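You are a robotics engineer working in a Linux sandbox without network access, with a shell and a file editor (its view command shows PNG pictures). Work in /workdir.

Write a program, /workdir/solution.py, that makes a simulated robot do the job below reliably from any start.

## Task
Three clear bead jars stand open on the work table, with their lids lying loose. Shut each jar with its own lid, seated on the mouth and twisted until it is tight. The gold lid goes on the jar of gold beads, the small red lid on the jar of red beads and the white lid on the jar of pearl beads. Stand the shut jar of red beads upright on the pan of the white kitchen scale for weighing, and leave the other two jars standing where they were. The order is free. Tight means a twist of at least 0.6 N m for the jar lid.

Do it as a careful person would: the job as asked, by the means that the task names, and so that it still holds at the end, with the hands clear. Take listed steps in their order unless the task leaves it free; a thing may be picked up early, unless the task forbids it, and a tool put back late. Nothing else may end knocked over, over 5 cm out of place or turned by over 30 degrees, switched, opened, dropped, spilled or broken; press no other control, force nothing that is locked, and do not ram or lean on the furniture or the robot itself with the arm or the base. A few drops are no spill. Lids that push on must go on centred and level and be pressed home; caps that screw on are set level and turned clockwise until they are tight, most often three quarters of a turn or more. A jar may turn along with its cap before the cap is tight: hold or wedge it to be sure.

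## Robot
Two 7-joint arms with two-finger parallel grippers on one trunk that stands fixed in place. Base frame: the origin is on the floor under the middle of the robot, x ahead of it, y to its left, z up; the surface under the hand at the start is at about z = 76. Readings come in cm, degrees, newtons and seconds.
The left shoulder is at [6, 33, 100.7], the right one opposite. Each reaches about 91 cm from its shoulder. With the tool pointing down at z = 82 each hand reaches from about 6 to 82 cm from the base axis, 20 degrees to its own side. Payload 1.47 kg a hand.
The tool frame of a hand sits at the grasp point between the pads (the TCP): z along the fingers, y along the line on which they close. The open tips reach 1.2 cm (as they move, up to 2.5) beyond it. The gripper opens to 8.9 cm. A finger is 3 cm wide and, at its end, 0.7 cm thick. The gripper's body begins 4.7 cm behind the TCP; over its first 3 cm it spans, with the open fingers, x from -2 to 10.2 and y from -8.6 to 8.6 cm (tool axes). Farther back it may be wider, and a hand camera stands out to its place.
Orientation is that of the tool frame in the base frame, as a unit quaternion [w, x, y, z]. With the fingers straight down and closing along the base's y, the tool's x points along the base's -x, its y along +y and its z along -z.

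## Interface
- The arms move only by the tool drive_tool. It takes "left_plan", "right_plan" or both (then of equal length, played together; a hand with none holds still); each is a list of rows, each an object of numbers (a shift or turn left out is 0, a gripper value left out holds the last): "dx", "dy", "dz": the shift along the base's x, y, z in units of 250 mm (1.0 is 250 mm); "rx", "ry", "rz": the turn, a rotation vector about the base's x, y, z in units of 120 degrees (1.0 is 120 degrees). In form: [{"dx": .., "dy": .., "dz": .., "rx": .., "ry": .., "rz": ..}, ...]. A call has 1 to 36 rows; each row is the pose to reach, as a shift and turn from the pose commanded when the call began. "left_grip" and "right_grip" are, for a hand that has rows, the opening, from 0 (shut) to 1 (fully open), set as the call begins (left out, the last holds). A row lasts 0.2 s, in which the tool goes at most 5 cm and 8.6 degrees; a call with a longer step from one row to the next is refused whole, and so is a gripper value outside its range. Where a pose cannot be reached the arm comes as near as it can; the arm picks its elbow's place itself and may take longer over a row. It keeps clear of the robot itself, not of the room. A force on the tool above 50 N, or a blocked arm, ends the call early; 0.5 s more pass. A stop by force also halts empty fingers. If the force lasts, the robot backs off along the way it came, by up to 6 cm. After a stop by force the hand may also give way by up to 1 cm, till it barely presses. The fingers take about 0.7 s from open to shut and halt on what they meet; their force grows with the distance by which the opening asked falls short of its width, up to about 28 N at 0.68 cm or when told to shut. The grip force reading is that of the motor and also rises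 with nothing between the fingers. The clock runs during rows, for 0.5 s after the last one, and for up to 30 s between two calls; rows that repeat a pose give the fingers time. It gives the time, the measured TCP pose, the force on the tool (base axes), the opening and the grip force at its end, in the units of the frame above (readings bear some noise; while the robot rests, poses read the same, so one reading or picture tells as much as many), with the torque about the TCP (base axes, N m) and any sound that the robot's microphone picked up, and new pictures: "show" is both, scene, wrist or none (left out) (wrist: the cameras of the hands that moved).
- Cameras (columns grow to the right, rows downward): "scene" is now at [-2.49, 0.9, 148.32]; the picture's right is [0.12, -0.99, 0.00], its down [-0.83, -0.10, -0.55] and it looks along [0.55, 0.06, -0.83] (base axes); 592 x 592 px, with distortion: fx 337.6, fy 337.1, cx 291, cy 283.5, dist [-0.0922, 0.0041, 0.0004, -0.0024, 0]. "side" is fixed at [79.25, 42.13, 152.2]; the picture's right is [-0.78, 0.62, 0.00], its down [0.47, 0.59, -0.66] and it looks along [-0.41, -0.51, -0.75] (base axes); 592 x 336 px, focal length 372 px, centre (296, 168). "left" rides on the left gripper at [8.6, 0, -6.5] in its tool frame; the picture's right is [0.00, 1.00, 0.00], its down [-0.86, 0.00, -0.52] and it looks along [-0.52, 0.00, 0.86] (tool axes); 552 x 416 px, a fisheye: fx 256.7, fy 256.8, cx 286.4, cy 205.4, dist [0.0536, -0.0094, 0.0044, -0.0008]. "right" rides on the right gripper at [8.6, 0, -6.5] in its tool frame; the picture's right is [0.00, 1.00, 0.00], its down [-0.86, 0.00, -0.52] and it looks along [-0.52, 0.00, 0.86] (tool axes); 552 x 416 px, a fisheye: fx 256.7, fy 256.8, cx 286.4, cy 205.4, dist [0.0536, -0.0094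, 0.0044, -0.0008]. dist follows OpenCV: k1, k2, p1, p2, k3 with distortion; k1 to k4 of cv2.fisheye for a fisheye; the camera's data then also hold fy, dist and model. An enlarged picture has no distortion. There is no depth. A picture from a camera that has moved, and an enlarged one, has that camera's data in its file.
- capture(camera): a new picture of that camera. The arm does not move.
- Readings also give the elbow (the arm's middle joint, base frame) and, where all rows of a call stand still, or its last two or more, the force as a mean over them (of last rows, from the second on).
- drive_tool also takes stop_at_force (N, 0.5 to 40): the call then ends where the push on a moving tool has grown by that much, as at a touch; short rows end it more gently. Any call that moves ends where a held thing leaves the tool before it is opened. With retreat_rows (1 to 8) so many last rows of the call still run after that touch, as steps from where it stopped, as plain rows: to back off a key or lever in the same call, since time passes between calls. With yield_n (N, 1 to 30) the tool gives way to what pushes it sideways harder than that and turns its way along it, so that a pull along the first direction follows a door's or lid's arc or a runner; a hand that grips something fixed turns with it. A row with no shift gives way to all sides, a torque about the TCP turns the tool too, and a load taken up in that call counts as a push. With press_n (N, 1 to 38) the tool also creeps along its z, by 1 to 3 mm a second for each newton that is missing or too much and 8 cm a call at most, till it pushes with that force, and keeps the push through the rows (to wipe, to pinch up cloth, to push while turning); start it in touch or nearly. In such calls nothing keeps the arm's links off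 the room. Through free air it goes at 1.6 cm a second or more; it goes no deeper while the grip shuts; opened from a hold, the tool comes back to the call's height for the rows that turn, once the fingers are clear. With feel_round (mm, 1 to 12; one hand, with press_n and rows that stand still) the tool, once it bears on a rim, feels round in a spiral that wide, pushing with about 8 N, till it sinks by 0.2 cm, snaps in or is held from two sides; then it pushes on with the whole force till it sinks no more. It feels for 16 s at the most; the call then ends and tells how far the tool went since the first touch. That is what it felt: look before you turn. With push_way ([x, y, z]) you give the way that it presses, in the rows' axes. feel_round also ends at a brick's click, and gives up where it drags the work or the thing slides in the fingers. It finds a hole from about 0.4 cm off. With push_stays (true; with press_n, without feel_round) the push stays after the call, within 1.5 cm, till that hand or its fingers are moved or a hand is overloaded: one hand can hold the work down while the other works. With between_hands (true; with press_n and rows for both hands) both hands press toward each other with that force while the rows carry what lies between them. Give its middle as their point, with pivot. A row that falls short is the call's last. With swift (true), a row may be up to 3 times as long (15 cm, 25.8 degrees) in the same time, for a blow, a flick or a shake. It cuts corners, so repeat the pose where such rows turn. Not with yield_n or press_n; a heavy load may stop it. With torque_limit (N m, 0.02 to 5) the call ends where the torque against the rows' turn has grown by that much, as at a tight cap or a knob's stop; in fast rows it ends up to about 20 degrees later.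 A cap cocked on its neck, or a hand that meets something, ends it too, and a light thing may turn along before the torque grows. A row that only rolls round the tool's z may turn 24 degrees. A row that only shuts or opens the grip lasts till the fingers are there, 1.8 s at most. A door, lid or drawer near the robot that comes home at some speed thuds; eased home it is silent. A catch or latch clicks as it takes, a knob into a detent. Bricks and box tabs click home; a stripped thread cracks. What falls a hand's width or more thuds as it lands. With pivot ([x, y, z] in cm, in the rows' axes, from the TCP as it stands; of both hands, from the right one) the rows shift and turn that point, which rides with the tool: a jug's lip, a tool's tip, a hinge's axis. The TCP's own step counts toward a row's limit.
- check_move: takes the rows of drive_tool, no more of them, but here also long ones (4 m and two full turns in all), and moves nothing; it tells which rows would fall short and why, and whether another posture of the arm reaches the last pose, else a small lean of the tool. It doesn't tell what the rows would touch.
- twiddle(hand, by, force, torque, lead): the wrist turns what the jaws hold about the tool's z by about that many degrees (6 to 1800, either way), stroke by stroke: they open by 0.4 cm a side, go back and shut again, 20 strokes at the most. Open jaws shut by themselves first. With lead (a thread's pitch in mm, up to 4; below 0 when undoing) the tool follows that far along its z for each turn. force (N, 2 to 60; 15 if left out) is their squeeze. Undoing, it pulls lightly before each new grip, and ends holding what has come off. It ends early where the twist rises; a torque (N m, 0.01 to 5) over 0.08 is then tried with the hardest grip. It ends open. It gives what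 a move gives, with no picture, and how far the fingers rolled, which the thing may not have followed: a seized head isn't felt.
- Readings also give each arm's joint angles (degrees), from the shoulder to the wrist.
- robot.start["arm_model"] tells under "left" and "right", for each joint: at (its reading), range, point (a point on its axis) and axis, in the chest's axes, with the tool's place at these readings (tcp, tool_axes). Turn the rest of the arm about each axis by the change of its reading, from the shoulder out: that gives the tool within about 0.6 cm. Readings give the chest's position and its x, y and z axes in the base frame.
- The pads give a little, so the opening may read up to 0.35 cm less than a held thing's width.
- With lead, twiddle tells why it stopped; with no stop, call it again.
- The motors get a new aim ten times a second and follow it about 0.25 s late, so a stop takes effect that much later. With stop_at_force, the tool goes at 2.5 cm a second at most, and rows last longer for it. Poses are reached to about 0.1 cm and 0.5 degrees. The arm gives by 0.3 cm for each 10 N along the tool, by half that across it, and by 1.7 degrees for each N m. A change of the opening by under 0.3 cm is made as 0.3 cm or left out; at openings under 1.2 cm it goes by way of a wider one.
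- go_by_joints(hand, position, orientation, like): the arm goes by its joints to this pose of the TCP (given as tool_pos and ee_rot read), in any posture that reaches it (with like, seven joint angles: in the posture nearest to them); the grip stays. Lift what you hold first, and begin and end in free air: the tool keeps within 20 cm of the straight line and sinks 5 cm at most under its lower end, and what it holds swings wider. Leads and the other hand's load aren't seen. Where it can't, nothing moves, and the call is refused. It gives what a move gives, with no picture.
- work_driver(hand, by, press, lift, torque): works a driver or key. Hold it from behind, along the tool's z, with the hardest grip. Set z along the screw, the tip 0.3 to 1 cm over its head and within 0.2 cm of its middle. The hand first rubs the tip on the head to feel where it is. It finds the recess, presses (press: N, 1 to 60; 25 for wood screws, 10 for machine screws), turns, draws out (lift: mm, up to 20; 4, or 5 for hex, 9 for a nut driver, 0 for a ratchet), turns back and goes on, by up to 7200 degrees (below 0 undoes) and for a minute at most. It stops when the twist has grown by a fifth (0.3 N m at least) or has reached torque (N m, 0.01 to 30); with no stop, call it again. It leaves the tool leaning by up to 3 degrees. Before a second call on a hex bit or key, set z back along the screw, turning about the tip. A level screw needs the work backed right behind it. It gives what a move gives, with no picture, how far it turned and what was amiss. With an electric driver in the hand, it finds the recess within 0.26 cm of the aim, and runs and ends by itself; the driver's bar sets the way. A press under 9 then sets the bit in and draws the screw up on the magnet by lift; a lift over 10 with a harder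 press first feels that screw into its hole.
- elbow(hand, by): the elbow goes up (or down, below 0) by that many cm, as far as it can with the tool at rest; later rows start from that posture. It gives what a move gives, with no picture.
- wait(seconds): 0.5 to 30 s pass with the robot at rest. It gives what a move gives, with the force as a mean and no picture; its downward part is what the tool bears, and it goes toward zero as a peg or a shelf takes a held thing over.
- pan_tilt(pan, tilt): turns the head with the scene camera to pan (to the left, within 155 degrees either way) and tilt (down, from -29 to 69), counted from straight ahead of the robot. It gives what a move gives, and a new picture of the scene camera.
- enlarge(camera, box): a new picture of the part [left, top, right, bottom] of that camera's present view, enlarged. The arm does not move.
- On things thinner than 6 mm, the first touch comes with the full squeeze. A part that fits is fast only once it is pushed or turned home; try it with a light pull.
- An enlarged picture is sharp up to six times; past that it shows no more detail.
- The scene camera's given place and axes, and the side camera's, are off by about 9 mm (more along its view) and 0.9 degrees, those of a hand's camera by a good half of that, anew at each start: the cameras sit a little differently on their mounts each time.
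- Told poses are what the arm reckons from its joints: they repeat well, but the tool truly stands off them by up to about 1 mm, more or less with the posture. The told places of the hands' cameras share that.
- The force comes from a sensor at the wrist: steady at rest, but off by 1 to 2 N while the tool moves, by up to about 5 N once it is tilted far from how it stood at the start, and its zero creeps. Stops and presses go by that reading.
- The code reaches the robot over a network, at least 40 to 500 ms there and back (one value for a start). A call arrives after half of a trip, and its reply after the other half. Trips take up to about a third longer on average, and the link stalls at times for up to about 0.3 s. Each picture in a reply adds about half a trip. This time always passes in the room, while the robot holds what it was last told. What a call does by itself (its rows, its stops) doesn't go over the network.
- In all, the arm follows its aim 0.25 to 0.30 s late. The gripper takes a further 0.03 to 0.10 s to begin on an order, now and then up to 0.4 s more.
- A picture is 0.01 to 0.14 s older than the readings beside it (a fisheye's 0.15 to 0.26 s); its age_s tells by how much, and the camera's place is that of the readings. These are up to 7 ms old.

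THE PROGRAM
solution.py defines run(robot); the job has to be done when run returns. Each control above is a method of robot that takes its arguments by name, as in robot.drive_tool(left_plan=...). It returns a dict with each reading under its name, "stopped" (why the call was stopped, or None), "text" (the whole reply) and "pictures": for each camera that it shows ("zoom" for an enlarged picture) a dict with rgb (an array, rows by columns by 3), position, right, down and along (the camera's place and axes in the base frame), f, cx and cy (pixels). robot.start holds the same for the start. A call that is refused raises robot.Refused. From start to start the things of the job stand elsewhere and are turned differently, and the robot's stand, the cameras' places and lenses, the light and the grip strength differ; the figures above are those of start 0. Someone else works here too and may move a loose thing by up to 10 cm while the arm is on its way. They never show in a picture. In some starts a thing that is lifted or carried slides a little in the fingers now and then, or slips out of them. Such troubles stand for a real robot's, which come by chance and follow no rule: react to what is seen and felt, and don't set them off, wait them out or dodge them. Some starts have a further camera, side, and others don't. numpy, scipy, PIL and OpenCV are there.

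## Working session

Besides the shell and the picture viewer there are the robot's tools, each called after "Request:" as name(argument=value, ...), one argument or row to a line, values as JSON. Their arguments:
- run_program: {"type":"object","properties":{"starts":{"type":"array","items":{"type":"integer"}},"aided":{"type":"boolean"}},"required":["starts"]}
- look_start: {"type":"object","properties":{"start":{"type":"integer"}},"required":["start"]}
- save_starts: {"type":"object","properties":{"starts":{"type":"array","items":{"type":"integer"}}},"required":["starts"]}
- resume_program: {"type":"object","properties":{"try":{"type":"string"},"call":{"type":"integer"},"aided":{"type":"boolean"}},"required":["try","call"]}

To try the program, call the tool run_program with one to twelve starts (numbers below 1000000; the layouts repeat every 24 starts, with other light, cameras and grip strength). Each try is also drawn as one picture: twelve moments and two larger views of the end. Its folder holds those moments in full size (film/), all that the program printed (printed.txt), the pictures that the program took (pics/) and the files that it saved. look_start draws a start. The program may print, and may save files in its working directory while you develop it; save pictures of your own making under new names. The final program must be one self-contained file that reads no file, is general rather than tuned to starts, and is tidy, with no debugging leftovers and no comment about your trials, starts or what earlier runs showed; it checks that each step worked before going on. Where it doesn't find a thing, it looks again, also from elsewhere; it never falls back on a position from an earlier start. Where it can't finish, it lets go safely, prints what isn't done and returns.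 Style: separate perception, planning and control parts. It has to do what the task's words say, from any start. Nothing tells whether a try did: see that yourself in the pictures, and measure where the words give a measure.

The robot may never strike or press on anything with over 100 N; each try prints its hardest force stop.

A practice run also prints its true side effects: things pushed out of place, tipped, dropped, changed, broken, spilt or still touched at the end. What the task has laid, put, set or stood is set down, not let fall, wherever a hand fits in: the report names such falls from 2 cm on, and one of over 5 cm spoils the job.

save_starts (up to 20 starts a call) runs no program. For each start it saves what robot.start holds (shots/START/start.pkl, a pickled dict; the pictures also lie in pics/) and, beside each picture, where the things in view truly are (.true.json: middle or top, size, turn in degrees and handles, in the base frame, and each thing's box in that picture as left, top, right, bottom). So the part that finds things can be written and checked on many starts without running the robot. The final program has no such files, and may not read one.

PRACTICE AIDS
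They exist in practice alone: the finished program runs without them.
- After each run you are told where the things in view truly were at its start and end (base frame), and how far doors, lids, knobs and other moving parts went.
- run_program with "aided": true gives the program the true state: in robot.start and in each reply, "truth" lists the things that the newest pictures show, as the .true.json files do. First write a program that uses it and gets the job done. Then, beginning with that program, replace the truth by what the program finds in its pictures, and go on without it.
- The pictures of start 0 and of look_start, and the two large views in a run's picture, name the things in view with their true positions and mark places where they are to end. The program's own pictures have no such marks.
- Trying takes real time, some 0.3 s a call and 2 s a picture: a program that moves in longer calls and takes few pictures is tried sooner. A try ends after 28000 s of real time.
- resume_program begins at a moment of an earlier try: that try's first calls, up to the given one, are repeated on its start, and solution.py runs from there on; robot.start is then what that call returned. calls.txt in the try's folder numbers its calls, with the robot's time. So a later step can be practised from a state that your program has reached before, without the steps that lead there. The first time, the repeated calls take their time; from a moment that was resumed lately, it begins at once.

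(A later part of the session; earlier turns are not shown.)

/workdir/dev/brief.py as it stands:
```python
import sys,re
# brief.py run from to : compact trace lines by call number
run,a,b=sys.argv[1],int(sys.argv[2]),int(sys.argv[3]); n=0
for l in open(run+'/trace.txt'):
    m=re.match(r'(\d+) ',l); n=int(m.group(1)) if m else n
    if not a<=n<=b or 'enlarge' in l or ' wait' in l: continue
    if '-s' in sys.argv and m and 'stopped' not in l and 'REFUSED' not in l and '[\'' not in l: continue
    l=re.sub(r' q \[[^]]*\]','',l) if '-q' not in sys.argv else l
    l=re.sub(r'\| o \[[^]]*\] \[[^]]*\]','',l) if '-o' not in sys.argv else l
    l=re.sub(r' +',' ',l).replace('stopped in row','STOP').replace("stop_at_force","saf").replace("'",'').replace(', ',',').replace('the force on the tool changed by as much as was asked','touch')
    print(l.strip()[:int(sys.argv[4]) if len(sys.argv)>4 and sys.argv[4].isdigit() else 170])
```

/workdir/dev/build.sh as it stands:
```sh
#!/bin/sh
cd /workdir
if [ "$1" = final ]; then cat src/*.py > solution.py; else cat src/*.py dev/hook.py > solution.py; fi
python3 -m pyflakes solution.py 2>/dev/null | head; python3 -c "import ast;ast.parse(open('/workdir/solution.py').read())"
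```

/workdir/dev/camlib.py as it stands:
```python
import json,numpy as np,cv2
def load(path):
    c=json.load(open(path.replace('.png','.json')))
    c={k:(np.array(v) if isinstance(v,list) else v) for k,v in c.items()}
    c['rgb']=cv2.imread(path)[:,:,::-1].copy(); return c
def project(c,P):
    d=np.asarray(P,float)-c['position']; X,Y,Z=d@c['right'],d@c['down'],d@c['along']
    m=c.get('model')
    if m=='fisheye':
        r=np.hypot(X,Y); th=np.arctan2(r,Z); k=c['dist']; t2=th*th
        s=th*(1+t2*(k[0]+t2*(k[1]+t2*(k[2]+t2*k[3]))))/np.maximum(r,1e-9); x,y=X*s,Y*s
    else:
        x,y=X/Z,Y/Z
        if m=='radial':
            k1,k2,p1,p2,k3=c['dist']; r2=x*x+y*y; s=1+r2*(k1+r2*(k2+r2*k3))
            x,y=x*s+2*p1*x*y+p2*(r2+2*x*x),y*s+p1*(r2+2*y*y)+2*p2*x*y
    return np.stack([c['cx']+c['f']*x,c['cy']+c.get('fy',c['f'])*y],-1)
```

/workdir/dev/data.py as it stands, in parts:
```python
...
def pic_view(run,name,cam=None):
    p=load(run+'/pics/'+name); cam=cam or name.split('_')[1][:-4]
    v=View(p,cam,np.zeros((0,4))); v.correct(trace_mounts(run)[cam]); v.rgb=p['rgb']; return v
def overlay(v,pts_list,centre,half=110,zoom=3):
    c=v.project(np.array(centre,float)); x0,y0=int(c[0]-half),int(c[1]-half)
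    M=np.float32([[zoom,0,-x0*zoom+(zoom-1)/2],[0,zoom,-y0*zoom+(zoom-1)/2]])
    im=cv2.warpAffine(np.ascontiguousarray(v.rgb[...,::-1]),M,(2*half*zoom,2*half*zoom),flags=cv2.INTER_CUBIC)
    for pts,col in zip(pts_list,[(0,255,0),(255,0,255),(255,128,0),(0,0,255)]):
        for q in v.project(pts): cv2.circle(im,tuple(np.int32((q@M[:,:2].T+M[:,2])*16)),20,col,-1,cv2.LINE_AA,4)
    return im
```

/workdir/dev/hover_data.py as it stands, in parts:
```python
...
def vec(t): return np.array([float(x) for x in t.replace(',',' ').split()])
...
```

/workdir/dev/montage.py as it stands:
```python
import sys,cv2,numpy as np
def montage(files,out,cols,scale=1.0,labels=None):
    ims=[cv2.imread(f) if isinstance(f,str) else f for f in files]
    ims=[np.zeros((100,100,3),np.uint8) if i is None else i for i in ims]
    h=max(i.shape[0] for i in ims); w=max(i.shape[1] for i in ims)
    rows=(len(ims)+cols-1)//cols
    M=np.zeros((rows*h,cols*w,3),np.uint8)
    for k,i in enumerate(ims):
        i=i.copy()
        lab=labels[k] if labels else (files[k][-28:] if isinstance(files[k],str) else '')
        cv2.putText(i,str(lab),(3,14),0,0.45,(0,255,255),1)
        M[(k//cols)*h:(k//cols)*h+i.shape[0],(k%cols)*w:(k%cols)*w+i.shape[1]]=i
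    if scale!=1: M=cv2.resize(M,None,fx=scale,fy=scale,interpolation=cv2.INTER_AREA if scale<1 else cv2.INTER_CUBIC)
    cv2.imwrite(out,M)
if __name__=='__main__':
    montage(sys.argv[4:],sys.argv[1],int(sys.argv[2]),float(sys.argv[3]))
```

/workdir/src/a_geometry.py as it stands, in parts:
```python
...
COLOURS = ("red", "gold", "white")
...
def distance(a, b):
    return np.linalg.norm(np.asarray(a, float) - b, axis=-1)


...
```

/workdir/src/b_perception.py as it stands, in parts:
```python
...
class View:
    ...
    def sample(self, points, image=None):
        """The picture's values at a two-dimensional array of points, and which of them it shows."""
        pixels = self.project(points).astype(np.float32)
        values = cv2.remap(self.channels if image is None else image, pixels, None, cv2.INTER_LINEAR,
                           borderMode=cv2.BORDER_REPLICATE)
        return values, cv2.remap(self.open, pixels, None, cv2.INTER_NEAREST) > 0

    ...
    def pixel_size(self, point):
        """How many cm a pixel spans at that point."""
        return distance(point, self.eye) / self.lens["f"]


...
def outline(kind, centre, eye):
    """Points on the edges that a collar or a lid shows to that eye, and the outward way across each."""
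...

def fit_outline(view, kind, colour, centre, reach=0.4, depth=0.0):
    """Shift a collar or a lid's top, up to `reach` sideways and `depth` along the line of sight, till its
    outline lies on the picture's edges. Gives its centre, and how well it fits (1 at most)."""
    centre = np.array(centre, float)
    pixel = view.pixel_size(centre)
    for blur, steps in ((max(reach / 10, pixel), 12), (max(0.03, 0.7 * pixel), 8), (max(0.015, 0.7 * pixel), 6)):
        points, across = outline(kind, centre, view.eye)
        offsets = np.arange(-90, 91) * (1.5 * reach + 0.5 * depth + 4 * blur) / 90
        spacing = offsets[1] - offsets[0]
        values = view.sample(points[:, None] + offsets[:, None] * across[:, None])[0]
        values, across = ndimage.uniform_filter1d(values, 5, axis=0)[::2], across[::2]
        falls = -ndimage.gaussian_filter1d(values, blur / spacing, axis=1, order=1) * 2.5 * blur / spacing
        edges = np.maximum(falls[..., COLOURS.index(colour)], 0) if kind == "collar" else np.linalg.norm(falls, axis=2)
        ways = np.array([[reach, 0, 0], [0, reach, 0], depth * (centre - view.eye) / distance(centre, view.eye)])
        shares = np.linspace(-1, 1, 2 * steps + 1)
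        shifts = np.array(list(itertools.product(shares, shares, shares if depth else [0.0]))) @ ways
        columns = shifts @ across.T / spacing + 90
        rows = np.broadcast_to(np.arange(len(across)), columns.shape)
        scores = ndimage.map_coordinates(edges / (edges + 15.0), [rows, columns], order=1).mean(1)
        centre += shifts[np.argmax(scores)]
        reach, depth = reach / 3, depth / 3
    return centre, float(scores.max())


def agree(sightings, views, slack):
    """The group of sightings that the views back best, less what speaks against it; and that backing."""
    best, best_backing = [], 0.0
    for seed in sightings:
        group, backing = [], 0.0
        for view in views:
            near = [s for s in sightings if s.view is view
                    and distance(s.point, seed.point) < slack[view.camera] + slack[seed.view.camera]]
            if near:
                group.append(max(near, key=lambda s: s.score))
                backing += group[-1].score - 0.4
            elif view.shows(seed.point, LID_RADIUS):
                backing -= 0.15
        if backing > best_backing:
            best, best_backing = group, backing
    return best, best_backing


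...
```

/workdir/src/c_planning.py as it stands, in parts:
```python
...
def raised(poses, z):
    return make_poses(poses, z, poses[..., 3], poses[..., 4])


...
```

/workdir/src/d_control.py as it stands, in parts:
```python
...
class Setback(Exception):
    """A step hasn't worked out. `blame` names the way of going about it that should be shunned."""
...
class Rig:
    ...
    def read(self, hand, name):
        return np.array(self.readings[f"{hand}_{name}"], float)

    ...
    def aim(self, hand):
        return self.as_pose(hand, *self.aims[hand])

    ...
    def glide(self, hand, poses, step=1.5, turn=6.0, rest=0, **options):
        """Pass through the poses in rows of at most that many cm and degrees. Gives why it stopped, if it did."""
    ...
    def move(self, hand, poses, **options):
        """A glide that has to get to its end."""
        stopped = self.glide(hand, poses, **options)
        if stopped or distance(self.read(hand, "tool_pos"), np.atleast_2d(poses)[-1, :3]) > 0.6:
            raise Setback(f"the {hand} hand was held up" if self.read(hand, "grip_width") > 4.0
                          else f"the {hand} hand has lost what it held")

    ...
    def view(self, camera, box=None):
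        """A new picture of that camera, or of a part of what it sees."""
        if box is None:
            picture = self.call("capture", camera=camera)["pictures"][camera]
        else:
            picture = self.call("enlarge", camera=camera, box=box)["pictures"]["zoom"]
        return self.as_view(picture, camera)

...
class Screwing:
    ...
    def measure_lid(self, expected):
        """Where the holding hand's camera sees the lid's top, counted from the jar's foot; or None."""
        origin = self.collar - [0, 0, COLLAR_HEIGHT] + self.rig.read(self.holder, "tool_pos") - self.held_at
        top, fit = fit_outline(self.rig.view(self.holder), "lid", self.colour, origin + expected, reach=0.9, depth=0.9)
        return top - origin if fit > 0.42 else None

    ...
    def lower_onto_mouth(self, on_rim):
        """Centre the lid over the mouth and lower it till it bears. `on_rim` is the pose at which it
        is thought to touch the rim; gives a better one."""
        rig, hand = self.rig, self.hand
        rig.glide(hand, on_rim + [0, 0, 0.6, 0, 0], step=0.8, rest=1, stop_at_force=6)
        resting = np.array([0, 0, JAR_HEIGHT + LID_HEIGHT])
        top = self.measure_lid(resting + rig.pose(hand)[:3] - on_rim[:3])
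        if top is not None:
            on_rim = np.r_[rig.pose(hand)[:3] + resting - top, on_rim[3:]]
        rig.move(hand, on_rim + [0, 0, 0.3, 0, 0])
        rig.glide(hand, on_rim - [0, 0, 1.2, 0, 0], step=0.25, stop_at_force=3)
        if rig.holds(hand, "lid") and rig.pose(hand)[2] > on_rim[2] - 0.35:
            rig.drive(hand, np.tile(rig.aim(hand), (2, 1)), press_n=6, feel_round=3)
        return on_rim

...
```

```bash
cd /workdir; python3 dev/brief.py runs/016_start5 218 228 260; grep -n "measure_lid" runs/016_start0/trace.txt | sed -n 7,8p; python3 dev/brief.py runs/016_start0 165 196 210 -o | grep -v "^# meas"
```

```text
218 t489.2 drive r 1 {right_grip: 0.0} [ 55.5 -4.31 82.33 -119.84 89.96] F [-0.1,-0.4,-0.8] T [0.08,-0.01,0.01] w 5.36 28.0
219 t490.9 drive r 4 {} [ 55.48 -4.33 85.29 -119.84 89.86] F [0.0,-0.4,-2.1] T [0.07,0.0,0.01] w 5.36 27.3
220 t493.6 drive r 14 {} [ 58.2 -13.69 85.4 -119.84 90.26] F [-0.1,0.3,-0.4] T [0.09,-0.07,0.02] w 4.52 26.7 STOP 8 (right hand): the held thing left the tool; the commanded pose is now the measured one
221 t494.8 drive r 1 {right_grip: 0.82} [ 58.2 -13.69 85.4 -119.84 90.26] F [-0.3,-0.3,-0.9] T [0.05,-0.04,0.0] w 7.32 0.0
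222 t497.1 drive r 7 {} [ 58.19 -13.68 98.02 -119.84 90.26] F [0.1,-0.3,-0.8] T [0.06,0.01,0.0] w 7.32 0.0
223 t503.3 go_by r 0 {} [ 38.02 -46.98 105.97 99.98 89.84] F [0.0,-0.5,-1.2] T [0.08,-0.02,0.01] w 7.32 0.1
226 t507.0 go_by l 0 {} [ 47.97 16.11 100. -174.84 90.11] F [0.2,0.2,0.0] T [-0.01,0.03,0.0] w 7.28 0.1
228 capture left [(gold,64.7,15.5,80.4,-130.0,0),(red,58.4,-12.6,80.4,98.0,0),(pearl,65.0,0.4,80.4,-18.0,0),(jar,64.7,15.5,84.5,11.0,0),(jar,65.0,0.4,84.5,-3.0,0),(jar,58.4,-12.6,84.5,-15.0,0),(kitchen,59.0,-22.0,76.9,-90.0,0)]
206:  # measure_lid [-0.11  0.14 10.73] [0.2s]
211:  # measure_lid None [0.2s]
165 t374.6 drive l 1 {left_grip: 0.0} [56.99 26.04 78.6 19.92 90.15] F [0.2,0.1,-0.3] T [-0.02,0.02,0.01] w 4.51 27.6 | o [52.45,17.33,80.78] [1.2,0.1,-0.6]
166 t377.9 drive l 12 {} [57.02 26.07 89.54 19.92 90.15] F [-0.2,0.2,-0.6] T [-0.05,-0.04,0.0] w 4.51 27.4 | o [52.45,17.33,80.78] [1.5,0.0,-0.4]
167 t380.2 drive l 7 {} [53.56 17.14 89.59 -0.11 89.89] F [-0.2,0.4,-0.4] T [-0.07,-0.01,0.0] w 4.51 27.8 | o [52.45,17.33,80.78] [1.4,0.0,-0.5]
168 t382.0 drive l 4 {saf: 6} [53.43 17.4 87.98 -0. 89.89] F [-0.3,0.2,-0.4] T [-0.04,-0.04,0.0] w 4.51 27.7 | o [52.45,17.33,80.78] [1.4,-0.1,-0.5]
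169 capture right [(gold,53.5,17.2,80.4,-14.0,0),(red,52.6,1.3,80.4,-136.0,0),(pearl,49.1,-8.2,80.4,144.0,0),(jar,53.4,17.4,86.0,-110.0,0),(jar,52.6,1.3,84.5,-4.0,0),(jar,49.1,-8.2,84.5,-3.0,0)]
# fit_outline lid [53.39 17.56 86.47] 0.59 from [53.51 17.49 86.44] [0.1s]
170 t383.9 drive l 1 {} [53.56 17.25 87.71 -0. 89.89] F [0.1,0.0,-0.5] T [-0.01,0.01,0.0] w 4.51 27.5 | o [52.45,17.33,80.78] [1.0,-0.2,-0.2]
171 t386.1 drive l 7 {saf: 3} [53.51 17.24 86.77 -0. 90. ] F [-0.5,-0.2,-0.1] T [-0.03,-0.03,0.0] w 4.51 27.9 | o [52.43,17.35,80.79] [1.7,0.0,-0.2] STOP 6 (left hand): touch; the commanded pose now li
172 capture right [(gold,53.5,17.2,80.4,-14.0,0),(red,52.6,1.3,80.4,-136.0,0),(pearl,49.1,-8.2,80.4,144.0,0),(jar,53.5,17.2,84.8,-110.0,0),(jar,52.6,1.3,84.5,-4.0,0),(jar,49.1,-8.2,84.5,-3.0,0)]
# fit_outline lid [54.76 17.52 84.47] 0.4 from [53.49 17.44 85.15] [0.1s]
173 t388.3 drive l 3 {saf: 6} [53.66 17.26 87.4 0. 89.77] F [0.7,0.3,4.0] T [0.06,-0.01,0.0] w 4.51 28.0 | o [52.35,17.4,80.83] [0.3,0.1,-5.6] STOP 3 (left hand): touch; the commanded pose now li
174 capture right [(gold,53.5,17.3,80.5,-14.0,0),(red,52.6,1.3,80.4,-136.0,0),(pearl,49.1,-8.2,80.4,144.0,0),(jar,53.7,17.3,85.5,-110.0,1),(jar,52.6,1.3,84.5,-4.0,0),(jar,49.1,-8.2,84.5,-3.0,0)]
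# fit_outline lid [53.69 17.51 85.93] 0.55 from [53.52 17.49 85.94] [0.1s]
175 t390.1 drive l 1 {} [53.38 17.42 87.34 0.11 89.77] F [3.3,1.6,-0.5] T [0.0,-0.06,-0.03] w 4.51 27.5 | o [52.4,17.59,81.34] [-1.4,-1.2,-1.0]
176 t391.8 drive l 7 {saf: 3} [53.32 17.32 87.15 0.11 89.77] F [1.4,0.4,0.6] T [0.05,0.01,0.0] w 4.51 28.1 | o [52.37,17.48,81.16] [0.2,-0.2,-1.9] STOP 4 (left hand): touch; the commanded pose now li
177 t409.5 drive l 2 {press_n: 6,feel_round: 3} [53.37 17.29 86.94 -0.8 89.89] F [0.7,1.8,5.5] T [-0.01,0.02,0.05] w 4.51 28.0 | o [52.4,17.46,80.95] [1.0,-1.8,-7.1]
178 capture right [(gold,53.5,17.3,80.6,-14.0,1),(red,52.6,1.3,80.4,-136.0,0),(pearl,49.1,-8.2,80.4,144.0,0),(jar,53.4,17.3,85.0,-110.0,1),(jar,52.6,1.3,84.5,-4.0,0),(jar,49.1,-8.2,84.5,-3.0,0)]
# fit_outline lid [54.53 17.49 84.76] 0.39 from [53.46 17.55 85.31] [0.1s]
179 t411.8 drive l 3 {saf: 6} [53.34 17.44 87.45 -0.23 90.11] F [3.2,2.9,-1.9] T [0.18,-0.27,-0.04] w 4.51 27.8 | o [52.35,17.61,81.48] [-1.6,-2.7,0.2]
180 capture right [(gold,53.4,17.5,81.1,-14.0,2),(red,52.6,1.3,80.4,-136.0,0),(pearl,49.1,-8.2,80.4,144.0,0),(jar,53.3,17.4,85.5,-109.0,1),(jar,52.6,1.3,84.5,-4.0,0),(jar,49.1,-8.2,84.5,-3.0,0)]
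# fit_outline lid [53.28 17.65 85.96] 0.54 from [53.37 17.9 86.63] [0.1s]
181 t413.7 drive l 1 {} [53.39 17.39 87.96 -0.23 90.46] F [-0.3,-0.6,0.2] T [0.06,-0.01,0.0] w 4.51 27.9 | o [52.42,17.59,81.35] [1.2,-0.1,-1.5]
182 t415.6 drive l 7 {saf: 3} [53.37 17.42 87.11 -0.34 90.46] F [0.7,0.4,-2.4] T [0.03,-0.05,-0.01] w 4.51 27.8 | o [52.36,17.55,81.12] [0.5,0.1,1.1] STOP 5 (left hand): touch; the commanded pose now li
183 capture right [(gold,53.4,17.4,80.7,-14.0,1),(red,52.6,1.3,80.4,-136.0,0),(pearl,49.1,-8.2,80.4,144.0,0),(jar,53.4,17.4,85.1,-109.0,1),(jar,52.6,1.3,84.5,-4.0,0),(jar,49.1,-8.2,84.5,-3.0,0)]
# fit_outline lid [54.5 17.59 84.91] 0.4 from [53.42 17.64 85.48] [0.1s]
184 t418.0 drive l 3 {saf: 6} [53.5 17.49 88.77 0.23 90. ] F [-0.3,0.2,-0.9] T [-0.04,-0.03,0.0] w 4.51 27.8 | o [52.37,17.53,81.03] [1.4,0.1,-1.0]
185 capture right [(gold,53.5,17.4,80.7,-14.0,1),(red,52.6,1.3,80.4,-136.0,0),(pearl,49.1,-8.2,80.4,144.0,0),(jar,53.5,17.5,86.8,-109.0,2),(jar,52.6,1.3,84.5,-4.0,0),(jar,49.1,-8.2,84.5,-3.0,0)]
# fit_outline lid [53.44 17.69 87.32] 0.56 from [53.46 17.62 86.83] [0.1s]
186 t419.9 drive l 1 {} [53.54 17.39 88.01 0.23 90. ] F [0.1,0.3,-0.4] T [-0.06,0.01,0.01] w 4.51 27.8 | o [52.37,17.53,81.03] [1.6,0.1,-1.2]
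187 t421.7 drive l 7 {saf: 3} [53.5 17.37 87.52 0.23 90. ] F [0.0,0.1,0.2] T [-0.06,0.01,0.01] w 4.51 27.8 | o [52.35,17.51,80.86] [1.1,0.1,-1.4] STOP 5 (left hand): touch; the commanded pose now li
188 t427.9 drive l 2 {press_n: 6,feel_round: 3} [53.3 17.4 86.82 0.11 89.89] F [0.6,-0.6,0.6] T [-0.03,0.0,0.0] w 4.51 27.7 | o [52.33,17.52,80.82] [0.8,0.4,-2.0] STOP 2 (left hand): it sank and bears again,or 
189 capture right [(gold,53.4,17.4,80.4,-15.0,1),(red,52.6,1.3,80.4,-136.0,0),(pearl,49.1,-8.2,80.4,144.0,0),(jar,53.3,17.4,84.8,-109.0,1),(jar,52.6,1.3,84.5,-4.0,0),(jar,49.1,-8.2,84.5,-3.0,0)]
# fit_outline lid [54.36 17.64 84.66] 0.4 from [53.39 17.61 85.18] [0.2s]
190 t431.8 drive l 11 {} [57.05 26.04 89.54 20.17 89.98] F [0.0,0.1,-0.4] T [-0.02,-0.01,0.0] w 4.51 27.4 | o [52.35,17.53,80.8] [1.3,0.4,-1.2]
191 t439.5 drive l 35 {saf: 4} [57.02 26. 78.66 20.15 89.98] F [-0.4,0.0,-0.5] T [-0.01,-0.07,0.02] w 4.51 27.1 | o [52.35,17.53,80.8] [1.2,0.3,-1.2] STOP 34 (left hand): touch; the commanded pose now l
192 t441.1 drive l 1 {left_grip: 0.63} [57.02 25.99 78.65 20.15 89.98] F [-0.3,0.0,-0.3] T [-0.01,-0.05,0.01] w 5.59 0.0 | o [52.35,17.53,80.8] [1.3,0.3,-1.3]
193 t444.0 drive l 10 {} [56.99 26.01 98.04 20.15 89.87] F [-0.2,0.2,-0.4] T [-0.04,-0.02,0.0] w 5.59 0.1 | o [52.35,17.53,80.8] [1.4,0.1,-1.2]
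194 t448.0 go_by l 0 {} [ 37.98 47.02 105.97 -100.23 89.87] F [0.4,0.0,-0.5] T [-0.02,0.05,0.0] w 5.59 0.1 | o [52.35,17.53,80.8] [1.5,0.4,-1.1]
195 t449.3 drive r 1 {right_grip: 0.82} [52.35 17.53 80.82 0.02 13.24] F [1.3,0.3,-0.1] T [0.03,0.04,-0.07] w 7.24 0.1 | o [38.0,47.02,105.95] [0.1,0.2,-0.4]
196 t452.0 drive r 9 {} [52.32 17.46 97.99 0.1 13.23] F [1.5,0.6,-0.3] T [0.02,0.0,-0.12] w 7.24 0.1 | o [37.99,47.01,105.96] [0.3,0.1,-0.5]
```

```bash
cd /workdir; cat > /tmp/a.py <<'E'
exec(open('/workdir/dev/data.py').read())
run='runs/016_start0'; ims=[]
for n,fit,exp in (('169',[53.39,17.56,86.47],[53.51,17.49,86.44]),('172',[54.76,17.52,84.47],[53.49,17.44,85.15])):
    v=pic_view(run,n+'_right.png')
    ims.append(overlay(v,[outline('lid',np.array(fit),v.eye)[0][::5],outline('lid',np.array(exp),v.eye)[0][::5]],[53.5,17.4,85.3],half=110,zoom=2))
    print(v.eye, fit_outline(v,'lid','gold',exp,0.25,0.25))
montage(ims,'/tmp/m.png',2,1.0,labels=['169','172'])
E
python3 /tmp/a.py
```

```text
Traceback (most recent call last):
  File "/tmp/a.py", line 4, in <module>
    v=pic_view(run,n+'_right.png')
  File "<string>", line 31, in pic_view
  File "/workdir/dev/camlib.py", line 3, in load
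    c=json.load(open(path.replace('.png','.json')))
                ~~~~^^^^^^^^^^^^^^^^^^^^^^^^^^^^^^
FileNotFoundError: [Errno 2] No such file or directory: 'runs/016_start0/pics/169_right.json'
```

View /tmp/m.png

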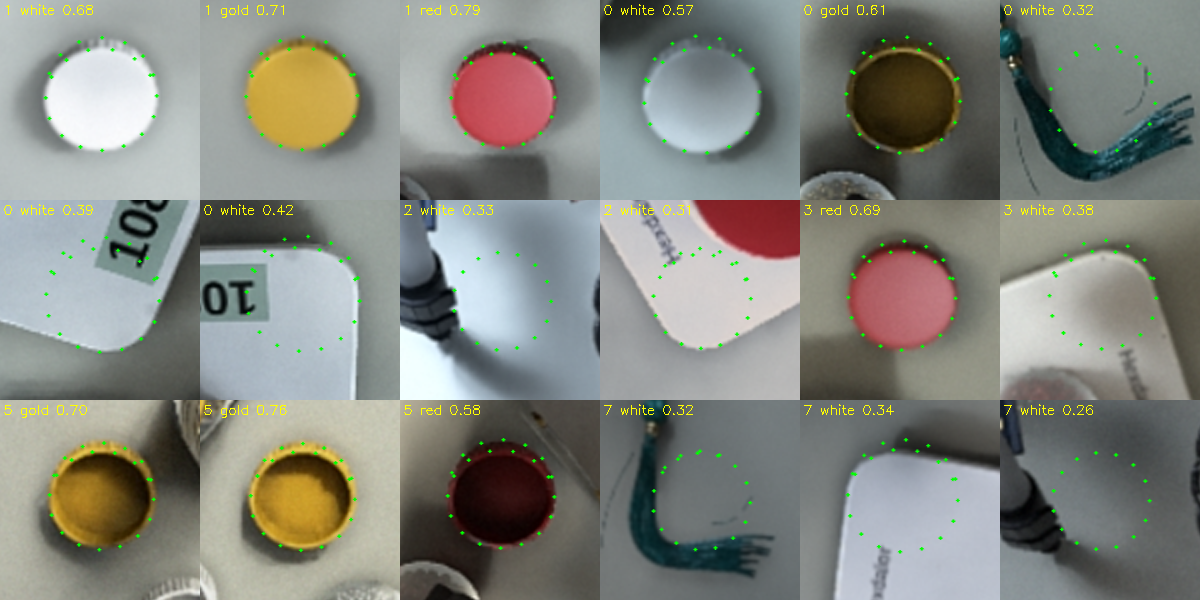

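```bash
cd /workdir; ls runs/016_start0/pics | grep png | grep -E "^1[67]" | tr '\n' ' '; sed -n 168,173p runs/016_start0/calls.txt | cut -c1-100; sed -i "s/('169'/('170'/; s/('172'/('173'/" /tmp/a.py; python3 /tmp/a.py
```

```text
177_left.png 168 382.0 s drive_tool
169 382.5 s capture
170 383.9 s drive_tool
171 386.1 s drive_tool
172 386.4 s capture
173 388.3 s drive_toolTraceback (most recent call last):
  File "/tmp/a.py", line 4, in <module>
    v=pic_view(run,n+'_right.png')
  File "<string>", line 31, in pic_view
  File "/workdir/dev/camlib.py", line 3, in load
    c=json.load(open(path.replace('.png','.json')))
                ~~~~^^^^^^^^^^^^^^^^^^^^^^^^^^^^^^
FileNotFoundError: [Errno 2] No such file or directory: 'runs/016_start0/pics/170_right.json'
```

```bash
cd /workdir; ls runs/016_start0/pics | grep png | tr '\n' ' '; echo; grep -E "capture|enlarge" runs/016_start0/calls.txt | cut -d' ' -f1 | tr '\n' ' '
```

```text
000_left.png 000_right.png 000_scene.png 000_side.png 006_scene.png 007_zoom.png 008_zoom.png 012_left.png 016_left.png 020_left.png 025_right.png 029_right.png 033_right.png 039_right.png 040_zoom.png 041_zoom.png 045_right.png 049_left.png 050_zoom.png 051_zoom.png 059_right.png 062_right.png 100_right.png 107_left.png 108_zoom.png 109_zoom.png 113_left.png 116_right.png 118_zoom.png 119_zoom.png 126_left.png 129_left.png 177_left.png 184_right.png 185_zoom.png 186_zoom.png 190_right.png 193_left.png 194_zoom.png 195_zoom.png 202_right.png 205_right.png 207_right.png 212_right.png 214_right.png 217_right.png 219_right.png 223_right.png 234_zoom.png 235_zoom.png 238_left.png 241_left.png 244_left.png 249_right.png 252_right.png 255_right.png 260_right.png 261_zoom.png 262_zoom.png 265_right.png 268_left.png 269_zoom.png 270_zoom.png 277_right.png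 280_right.png 312_right.png 319_right.png 320_zoom.png 321_zoom.png 326_right.png 327_zoom.png 328_zoom.png 333_right.png 334_zoom.png 335_zoom.png 339_zoom.png 340_zoom.png 
6 7 10 13 16 20 23 26 30 31 32 35 38 39 40 46 49 79 85 86 87 90 93 94 95 101 104 147 153 154 155 158 161 162 163 169 172 174 178 180 183 185 189 198 199 202 205 208 212 215 218 222 223 224 227 230 231 232 238 241 271 277 278 279 284 285 286 291 292 293 296 297 
```

```bash
cd /workdir; cat >> dev/data.py <<'E'
def pic_of(run,call):
    pics=sorted((f for f in os.listdir(run+'/pics') if f.endswith(('left.png','right.png','zoom.png')) and not f.startswith('000_')),key=lambda f:int(f.split('_')[0]))
    calls=[int(l.split()[0]) for l in open(run+'/calls.txt') if l.split()[-1] in ('capture','enlarge')]
    name=pics[calls.index(call)]
    return pic_view(run,name,'scene' if 'zoom' in name else None)
E
sed -i "s/('170'/(169/; s/('173'/(172/; s/pic_view(run,n+'_right.png')/pic_of(run,n)/" /tmp/a.py; python3 /tmp/a.py
```

```text
[48.43 16.69 89.79] (array([53.39, 17.57, 86.47]), 0.5868004412157297)
[48.41 16.72 89.79] (array([53.46, 17.44, 85.23]), 0.5690273028896465)
```

View /tmp/m.png

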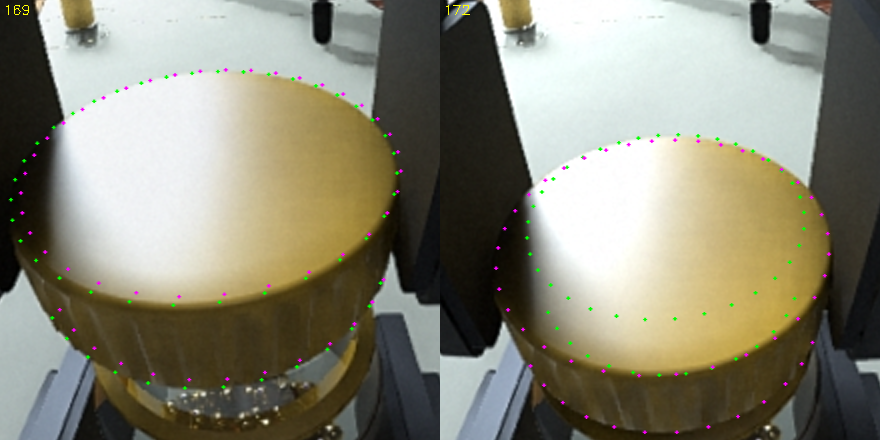

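```bash
cd /workdir; python3 - <<'E'
p='src/b_perception.py'; s=open(p).read()
a=s.index('def fit_outline('); b=s.index('def agree(')
s=s[:a]+'''def search_outline(view, kind, colour, centre, reach, depth, blur, steps):
    """Shift a collar or a lid's top, up to `reach` sideways and `depth` along the line of sight. Gives the
    centres at which its outline lies on the picture's edges, each with how well (1 at most), best first."""
    points, across = outline(kind, centre, view.eye)
    offsets = np.arange(-90, 91) * (1.5 * reach + 0.5 * depth + 4 * blur) / 90
    spacing = offsets[1] - offsets[0]
    values = view.sample(points[:, None] + offsets[:, None] * across[:, None])[0]
    values, across = ndimage.uniform_filter1d(values, 5, axis=0)[::2], across[::2]
    falls = -ndimage.gaussian_filter1d(values, blur / spacing, axis=1, order=1) * 2.5 * blur / spacing
    edges = np.maximum(falls[..., COLOURS.index(colour)], 0) if kind == "collar" else np.linalg.norm(falls, axis=2)
    ways = np.array([[reach, 0, 0], [0, reach, 0], depth * (centre - view.eye) / distance(centre, view.eye)])
    shares = np.linspace(-1, 1, 2 * steps + 1)
    shifts = np.stack(np.meshgrid(shares, shares, shares if depth else [0.0]), -1) @ ways
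    columns = shifts @ across.T / spacing + 90
    rows = np.broadcast_to(np.arange(len(across)), columns.shape)
    scores = ndimage.map_coordinates(edges / (edges + 15.0), [rows, columns], order=1).mean(-1)
    tops = scores == ndimage.maximum_filter(scores, 5)
    return sorted(zip(centre + shifts[tops], scores[tops]), key=lambda found: -found[1])


def fit_outline(view, kind, colour, centre, reach=0.4, depth=0.0):
    """The best fit of a collar or a lid's top near that centre, from coarse to fine; and how good it is."""
    pixel = view.pixel_size(centre)
    coarse = search_outline(view, kind, colour, centre, reach, depth, max(reach / 12, pixel), 14)
    fits = []
    for guess in [centre] + [found for found, _ in coarse[:5 if depth else 1]]:
        for share, blur in ((3, 0.03), (9, 0.015)):
            guess, fit = search_outline(view, kind, colour, guess, reach / share, depth / share,
                                        max(blur, 0.7 * pixel), 6)[0]
        fits.append((guess, fit))
    return max(fits, key=lambda found: found[1])


'''+s[b:]
open(p,'w').write(s)
E
cat > dev/t_lidfit.py <<'E'
exec(open('/workdir/dev/hover_data.py').read())
rng=np.random.default_rng(0); rows=[]
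for run in sys.argv[1:]:
    L=open(run+'/trace.txt').read().split('\n')
    for i,l in enumerate(L):
        if 'next_step CAP' in l: colour=l.split()[3]; col=None
        m=re.match(r'(\d+) capture (left|right) (.*)',l)
        if not m or i+2>=len(L): continue
        jars=[vec(t) for t in re.findall(r"\('(?:red|gold|pearl)', ([^)]*)\)",l)]
        if '# fit_outline collar' in L[i+1] and 'find_near' not in L[i+2]:
            guess=vec(re.search(r'from \[([^]]*)\]',L[i+1]).group(1)); jar=[j for j in jars if distance(j[:2],guess[:2])<2]
            if jar: col=fit_outline(pic_of(run,int(m.group(1))),'collar',colour,guess,0.6,0.8)[0]-jar[0][:3]-[0,0,3.05]
        if 'measure_lid' in L[i+2] and col is not None:
            tr=[vec(t) for t in re.findall(r"\('jar', ([^)]*)\)",l)]; tr=[t for t in tr if t[2]>80 and distance(t[:2],guess[:2])<1.5 and t[4]<5]
            if not tr: continue
            true=tr[0][:3]+[0,0,0.66]+col; v=pic_of(run,int(m.group(1)))
            for k in range(2):
                top,f=fit_outline(v,'lid',colour,true+rng.uniform(-0.45,0.45,3),0.9,0.9)
                rows.append(np.r_[top-true,f])
                if distance(top,true)>0.25 or f<0.5: print(run[-10:],m.group(1),colour,top-true,'%.2f'%f)
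R=np.array(rows); print(len(R),np.median(R,0),R.std(0),R.min(0))
E
time python3 dev/t_lidfit.py runs/014_* runs/015_* runs/016_*
```

```text
015_start2 46 white [ 0.04 -0.02 -0.05] 0.45
015_start2 46 white [ 0.03 -0.02 -0.05] 0.46
015_start2 174 red [-0.05  0.02  0.03] 0.50
015_start2 174 red [-0.04  0.02  0.04] 0.50
015_start3 79 red [-0.22 -0.05  0.14] 0.59
015_start3 79 red [-0.22 -0.04  0.12] 0.58
015_start4 46 white [0.01 0.04 0.  ] 0.49
015_start4 46 white [0.01 0.04 0.01] 0.49
016_start0 49 white [-0.02  0.07 -0.07] 0.47
016_start0 49 white [-0.    0.06 -0.09] 0.47
016_start3 49 red [-0.06 -0.02  0.03] 0.44
016_start3 49 red [-0.06 -0.03  0.02] 0.45
016_start3 80 red [-0.22 -0.07  0.11] 0.60
016_start3 80 red [-0.22 -0.07  0.11] 0.59
016_start3 102 white [-0.15 -0.07  0.06] 0.46
016_start3 198 gold [-0.03  0.01 -0.01] 0.49
016_start3 198 gold [-0.03  0.01 -0.01] 0.48
122 [-0.03  0.    0.02  0.59] [0.07 0.05 0.07 0.06] [-0.22 -0.1  -0.13  0.44]
real	0m54.082s
user	0m51.827s
sys	0m2.093s
```

```bash
cd /workdir; python3 - <<'E'
p='src/d_control.py'; s=open(p).read()
s=s.replace("if fit > 0.42 else None","if fit > 0.36 else None")
s=s.replace("""        rig.glide(hand, on_rim + [0, 0, 0.6, 0, 0], step=0.8, rest=1, stop_at_force=6)
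""","""        over_rim = on_rim + [0, 0, 0.6, 0, 0]
        rig.move(hand, raised(rig.aim(hand), max(over_rim[2], rig.aim(hand)[2] - 0.8)), step=0.4)
        rig.glide(hand, over_rim, step=0.8, rest=1, stop_at_force=6)
""")
s=s.replace("""            raise Setback(f"the {hand} hand was held up" if self.read(hand, "grip_width") > 4.0
                          else f"the {hand} hand has lost what it held")""","""            lost = "left the tool" in (stopped or "")
            raise Setback(f"the {hand} hand " + ("has lost what it held" if lost else "was held up"))""")
open(p,'w').write(s)
E
cat > dev/sumup.py <<'E'
import sys,re
for run in sys.argv[1:]:
    print('==',run); out=''
    for l in open(run+'/trace.txt'):
        l=re.sub(r' +',' ',l).replace('[ ','[').replace(' ]',']')
        if 'next_step' in l:
            if out: print(out)
            w=l.split(); g=re.findall(r'\[([^]]*)\]',l)
            out=('CAP %s %s hold%s'%(w[3],w[4][0],g[0].split()[3]) if w[2]=='CAP' else 'CARRY %s %s ->%s'%(w[3][2:-2],w[4][1:-2],g[1]) if w[2]=='CARRY' else 'NONE')+' c'+(w[w.index('cost')+1] if 'cost' in w else '')+' '+w[-1]
        elif 'measure_lid' in l: out+=' '+l.split('measure_lid ')[1].rsplit(' [',1)[0]
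        elif '# seat' in l: out+=' z'+l.split(' z ')[1].split()[0]
        elif 'feel_round' in l: out+=' FEEL'
        elif 'left the tool' in l: out+=' SLIP@'+l.split()[0]
        elif 'REFUSED' in l: out+=' REFUSED@'+l.split()[0]
        elif 'stopped' in l and 'as much as was asked' not in l and 'torque' not in l.split('stopped')[1]: out+=' STOP@'+l.split()[0]
        elif '# find_near' in l and 'None' in l: out+=' MISS'
    print(out)
E
dev/build.sh; python3 dev/sumup.py runs/016_start5
```

```text
== runs/016_start5
CAP gold l hold10. c2.2 [1.3s] [-0.29 -0.09 10.8] [-0.02 -0.01 9.55] z86.71 [-0.05 -0.01 9.23]
CAP white l hold110. c8.6 [0.9s] [0.06 -0.22 10.65] [0.01 -0.04 9.42] z86.74 [0.1 -0.11 9.11]
CARRY lid red ->66. -10. 76. c2.3 [7.8s]
CAP red r hold20. c1.8 [0.5s] [-0.15 -0.1 10.79] [-0.04 -0.04 9.54] z86.74 [-0.05 -0.03 9.3]
CARRY jar red ->60.7 -22.05 77.8 c1.1 [0.4s] SLIP@220
CARRY jar red ->60.74 -22.22 77.8 c0.9 [0.5s]
NONE c [0.0s]
```

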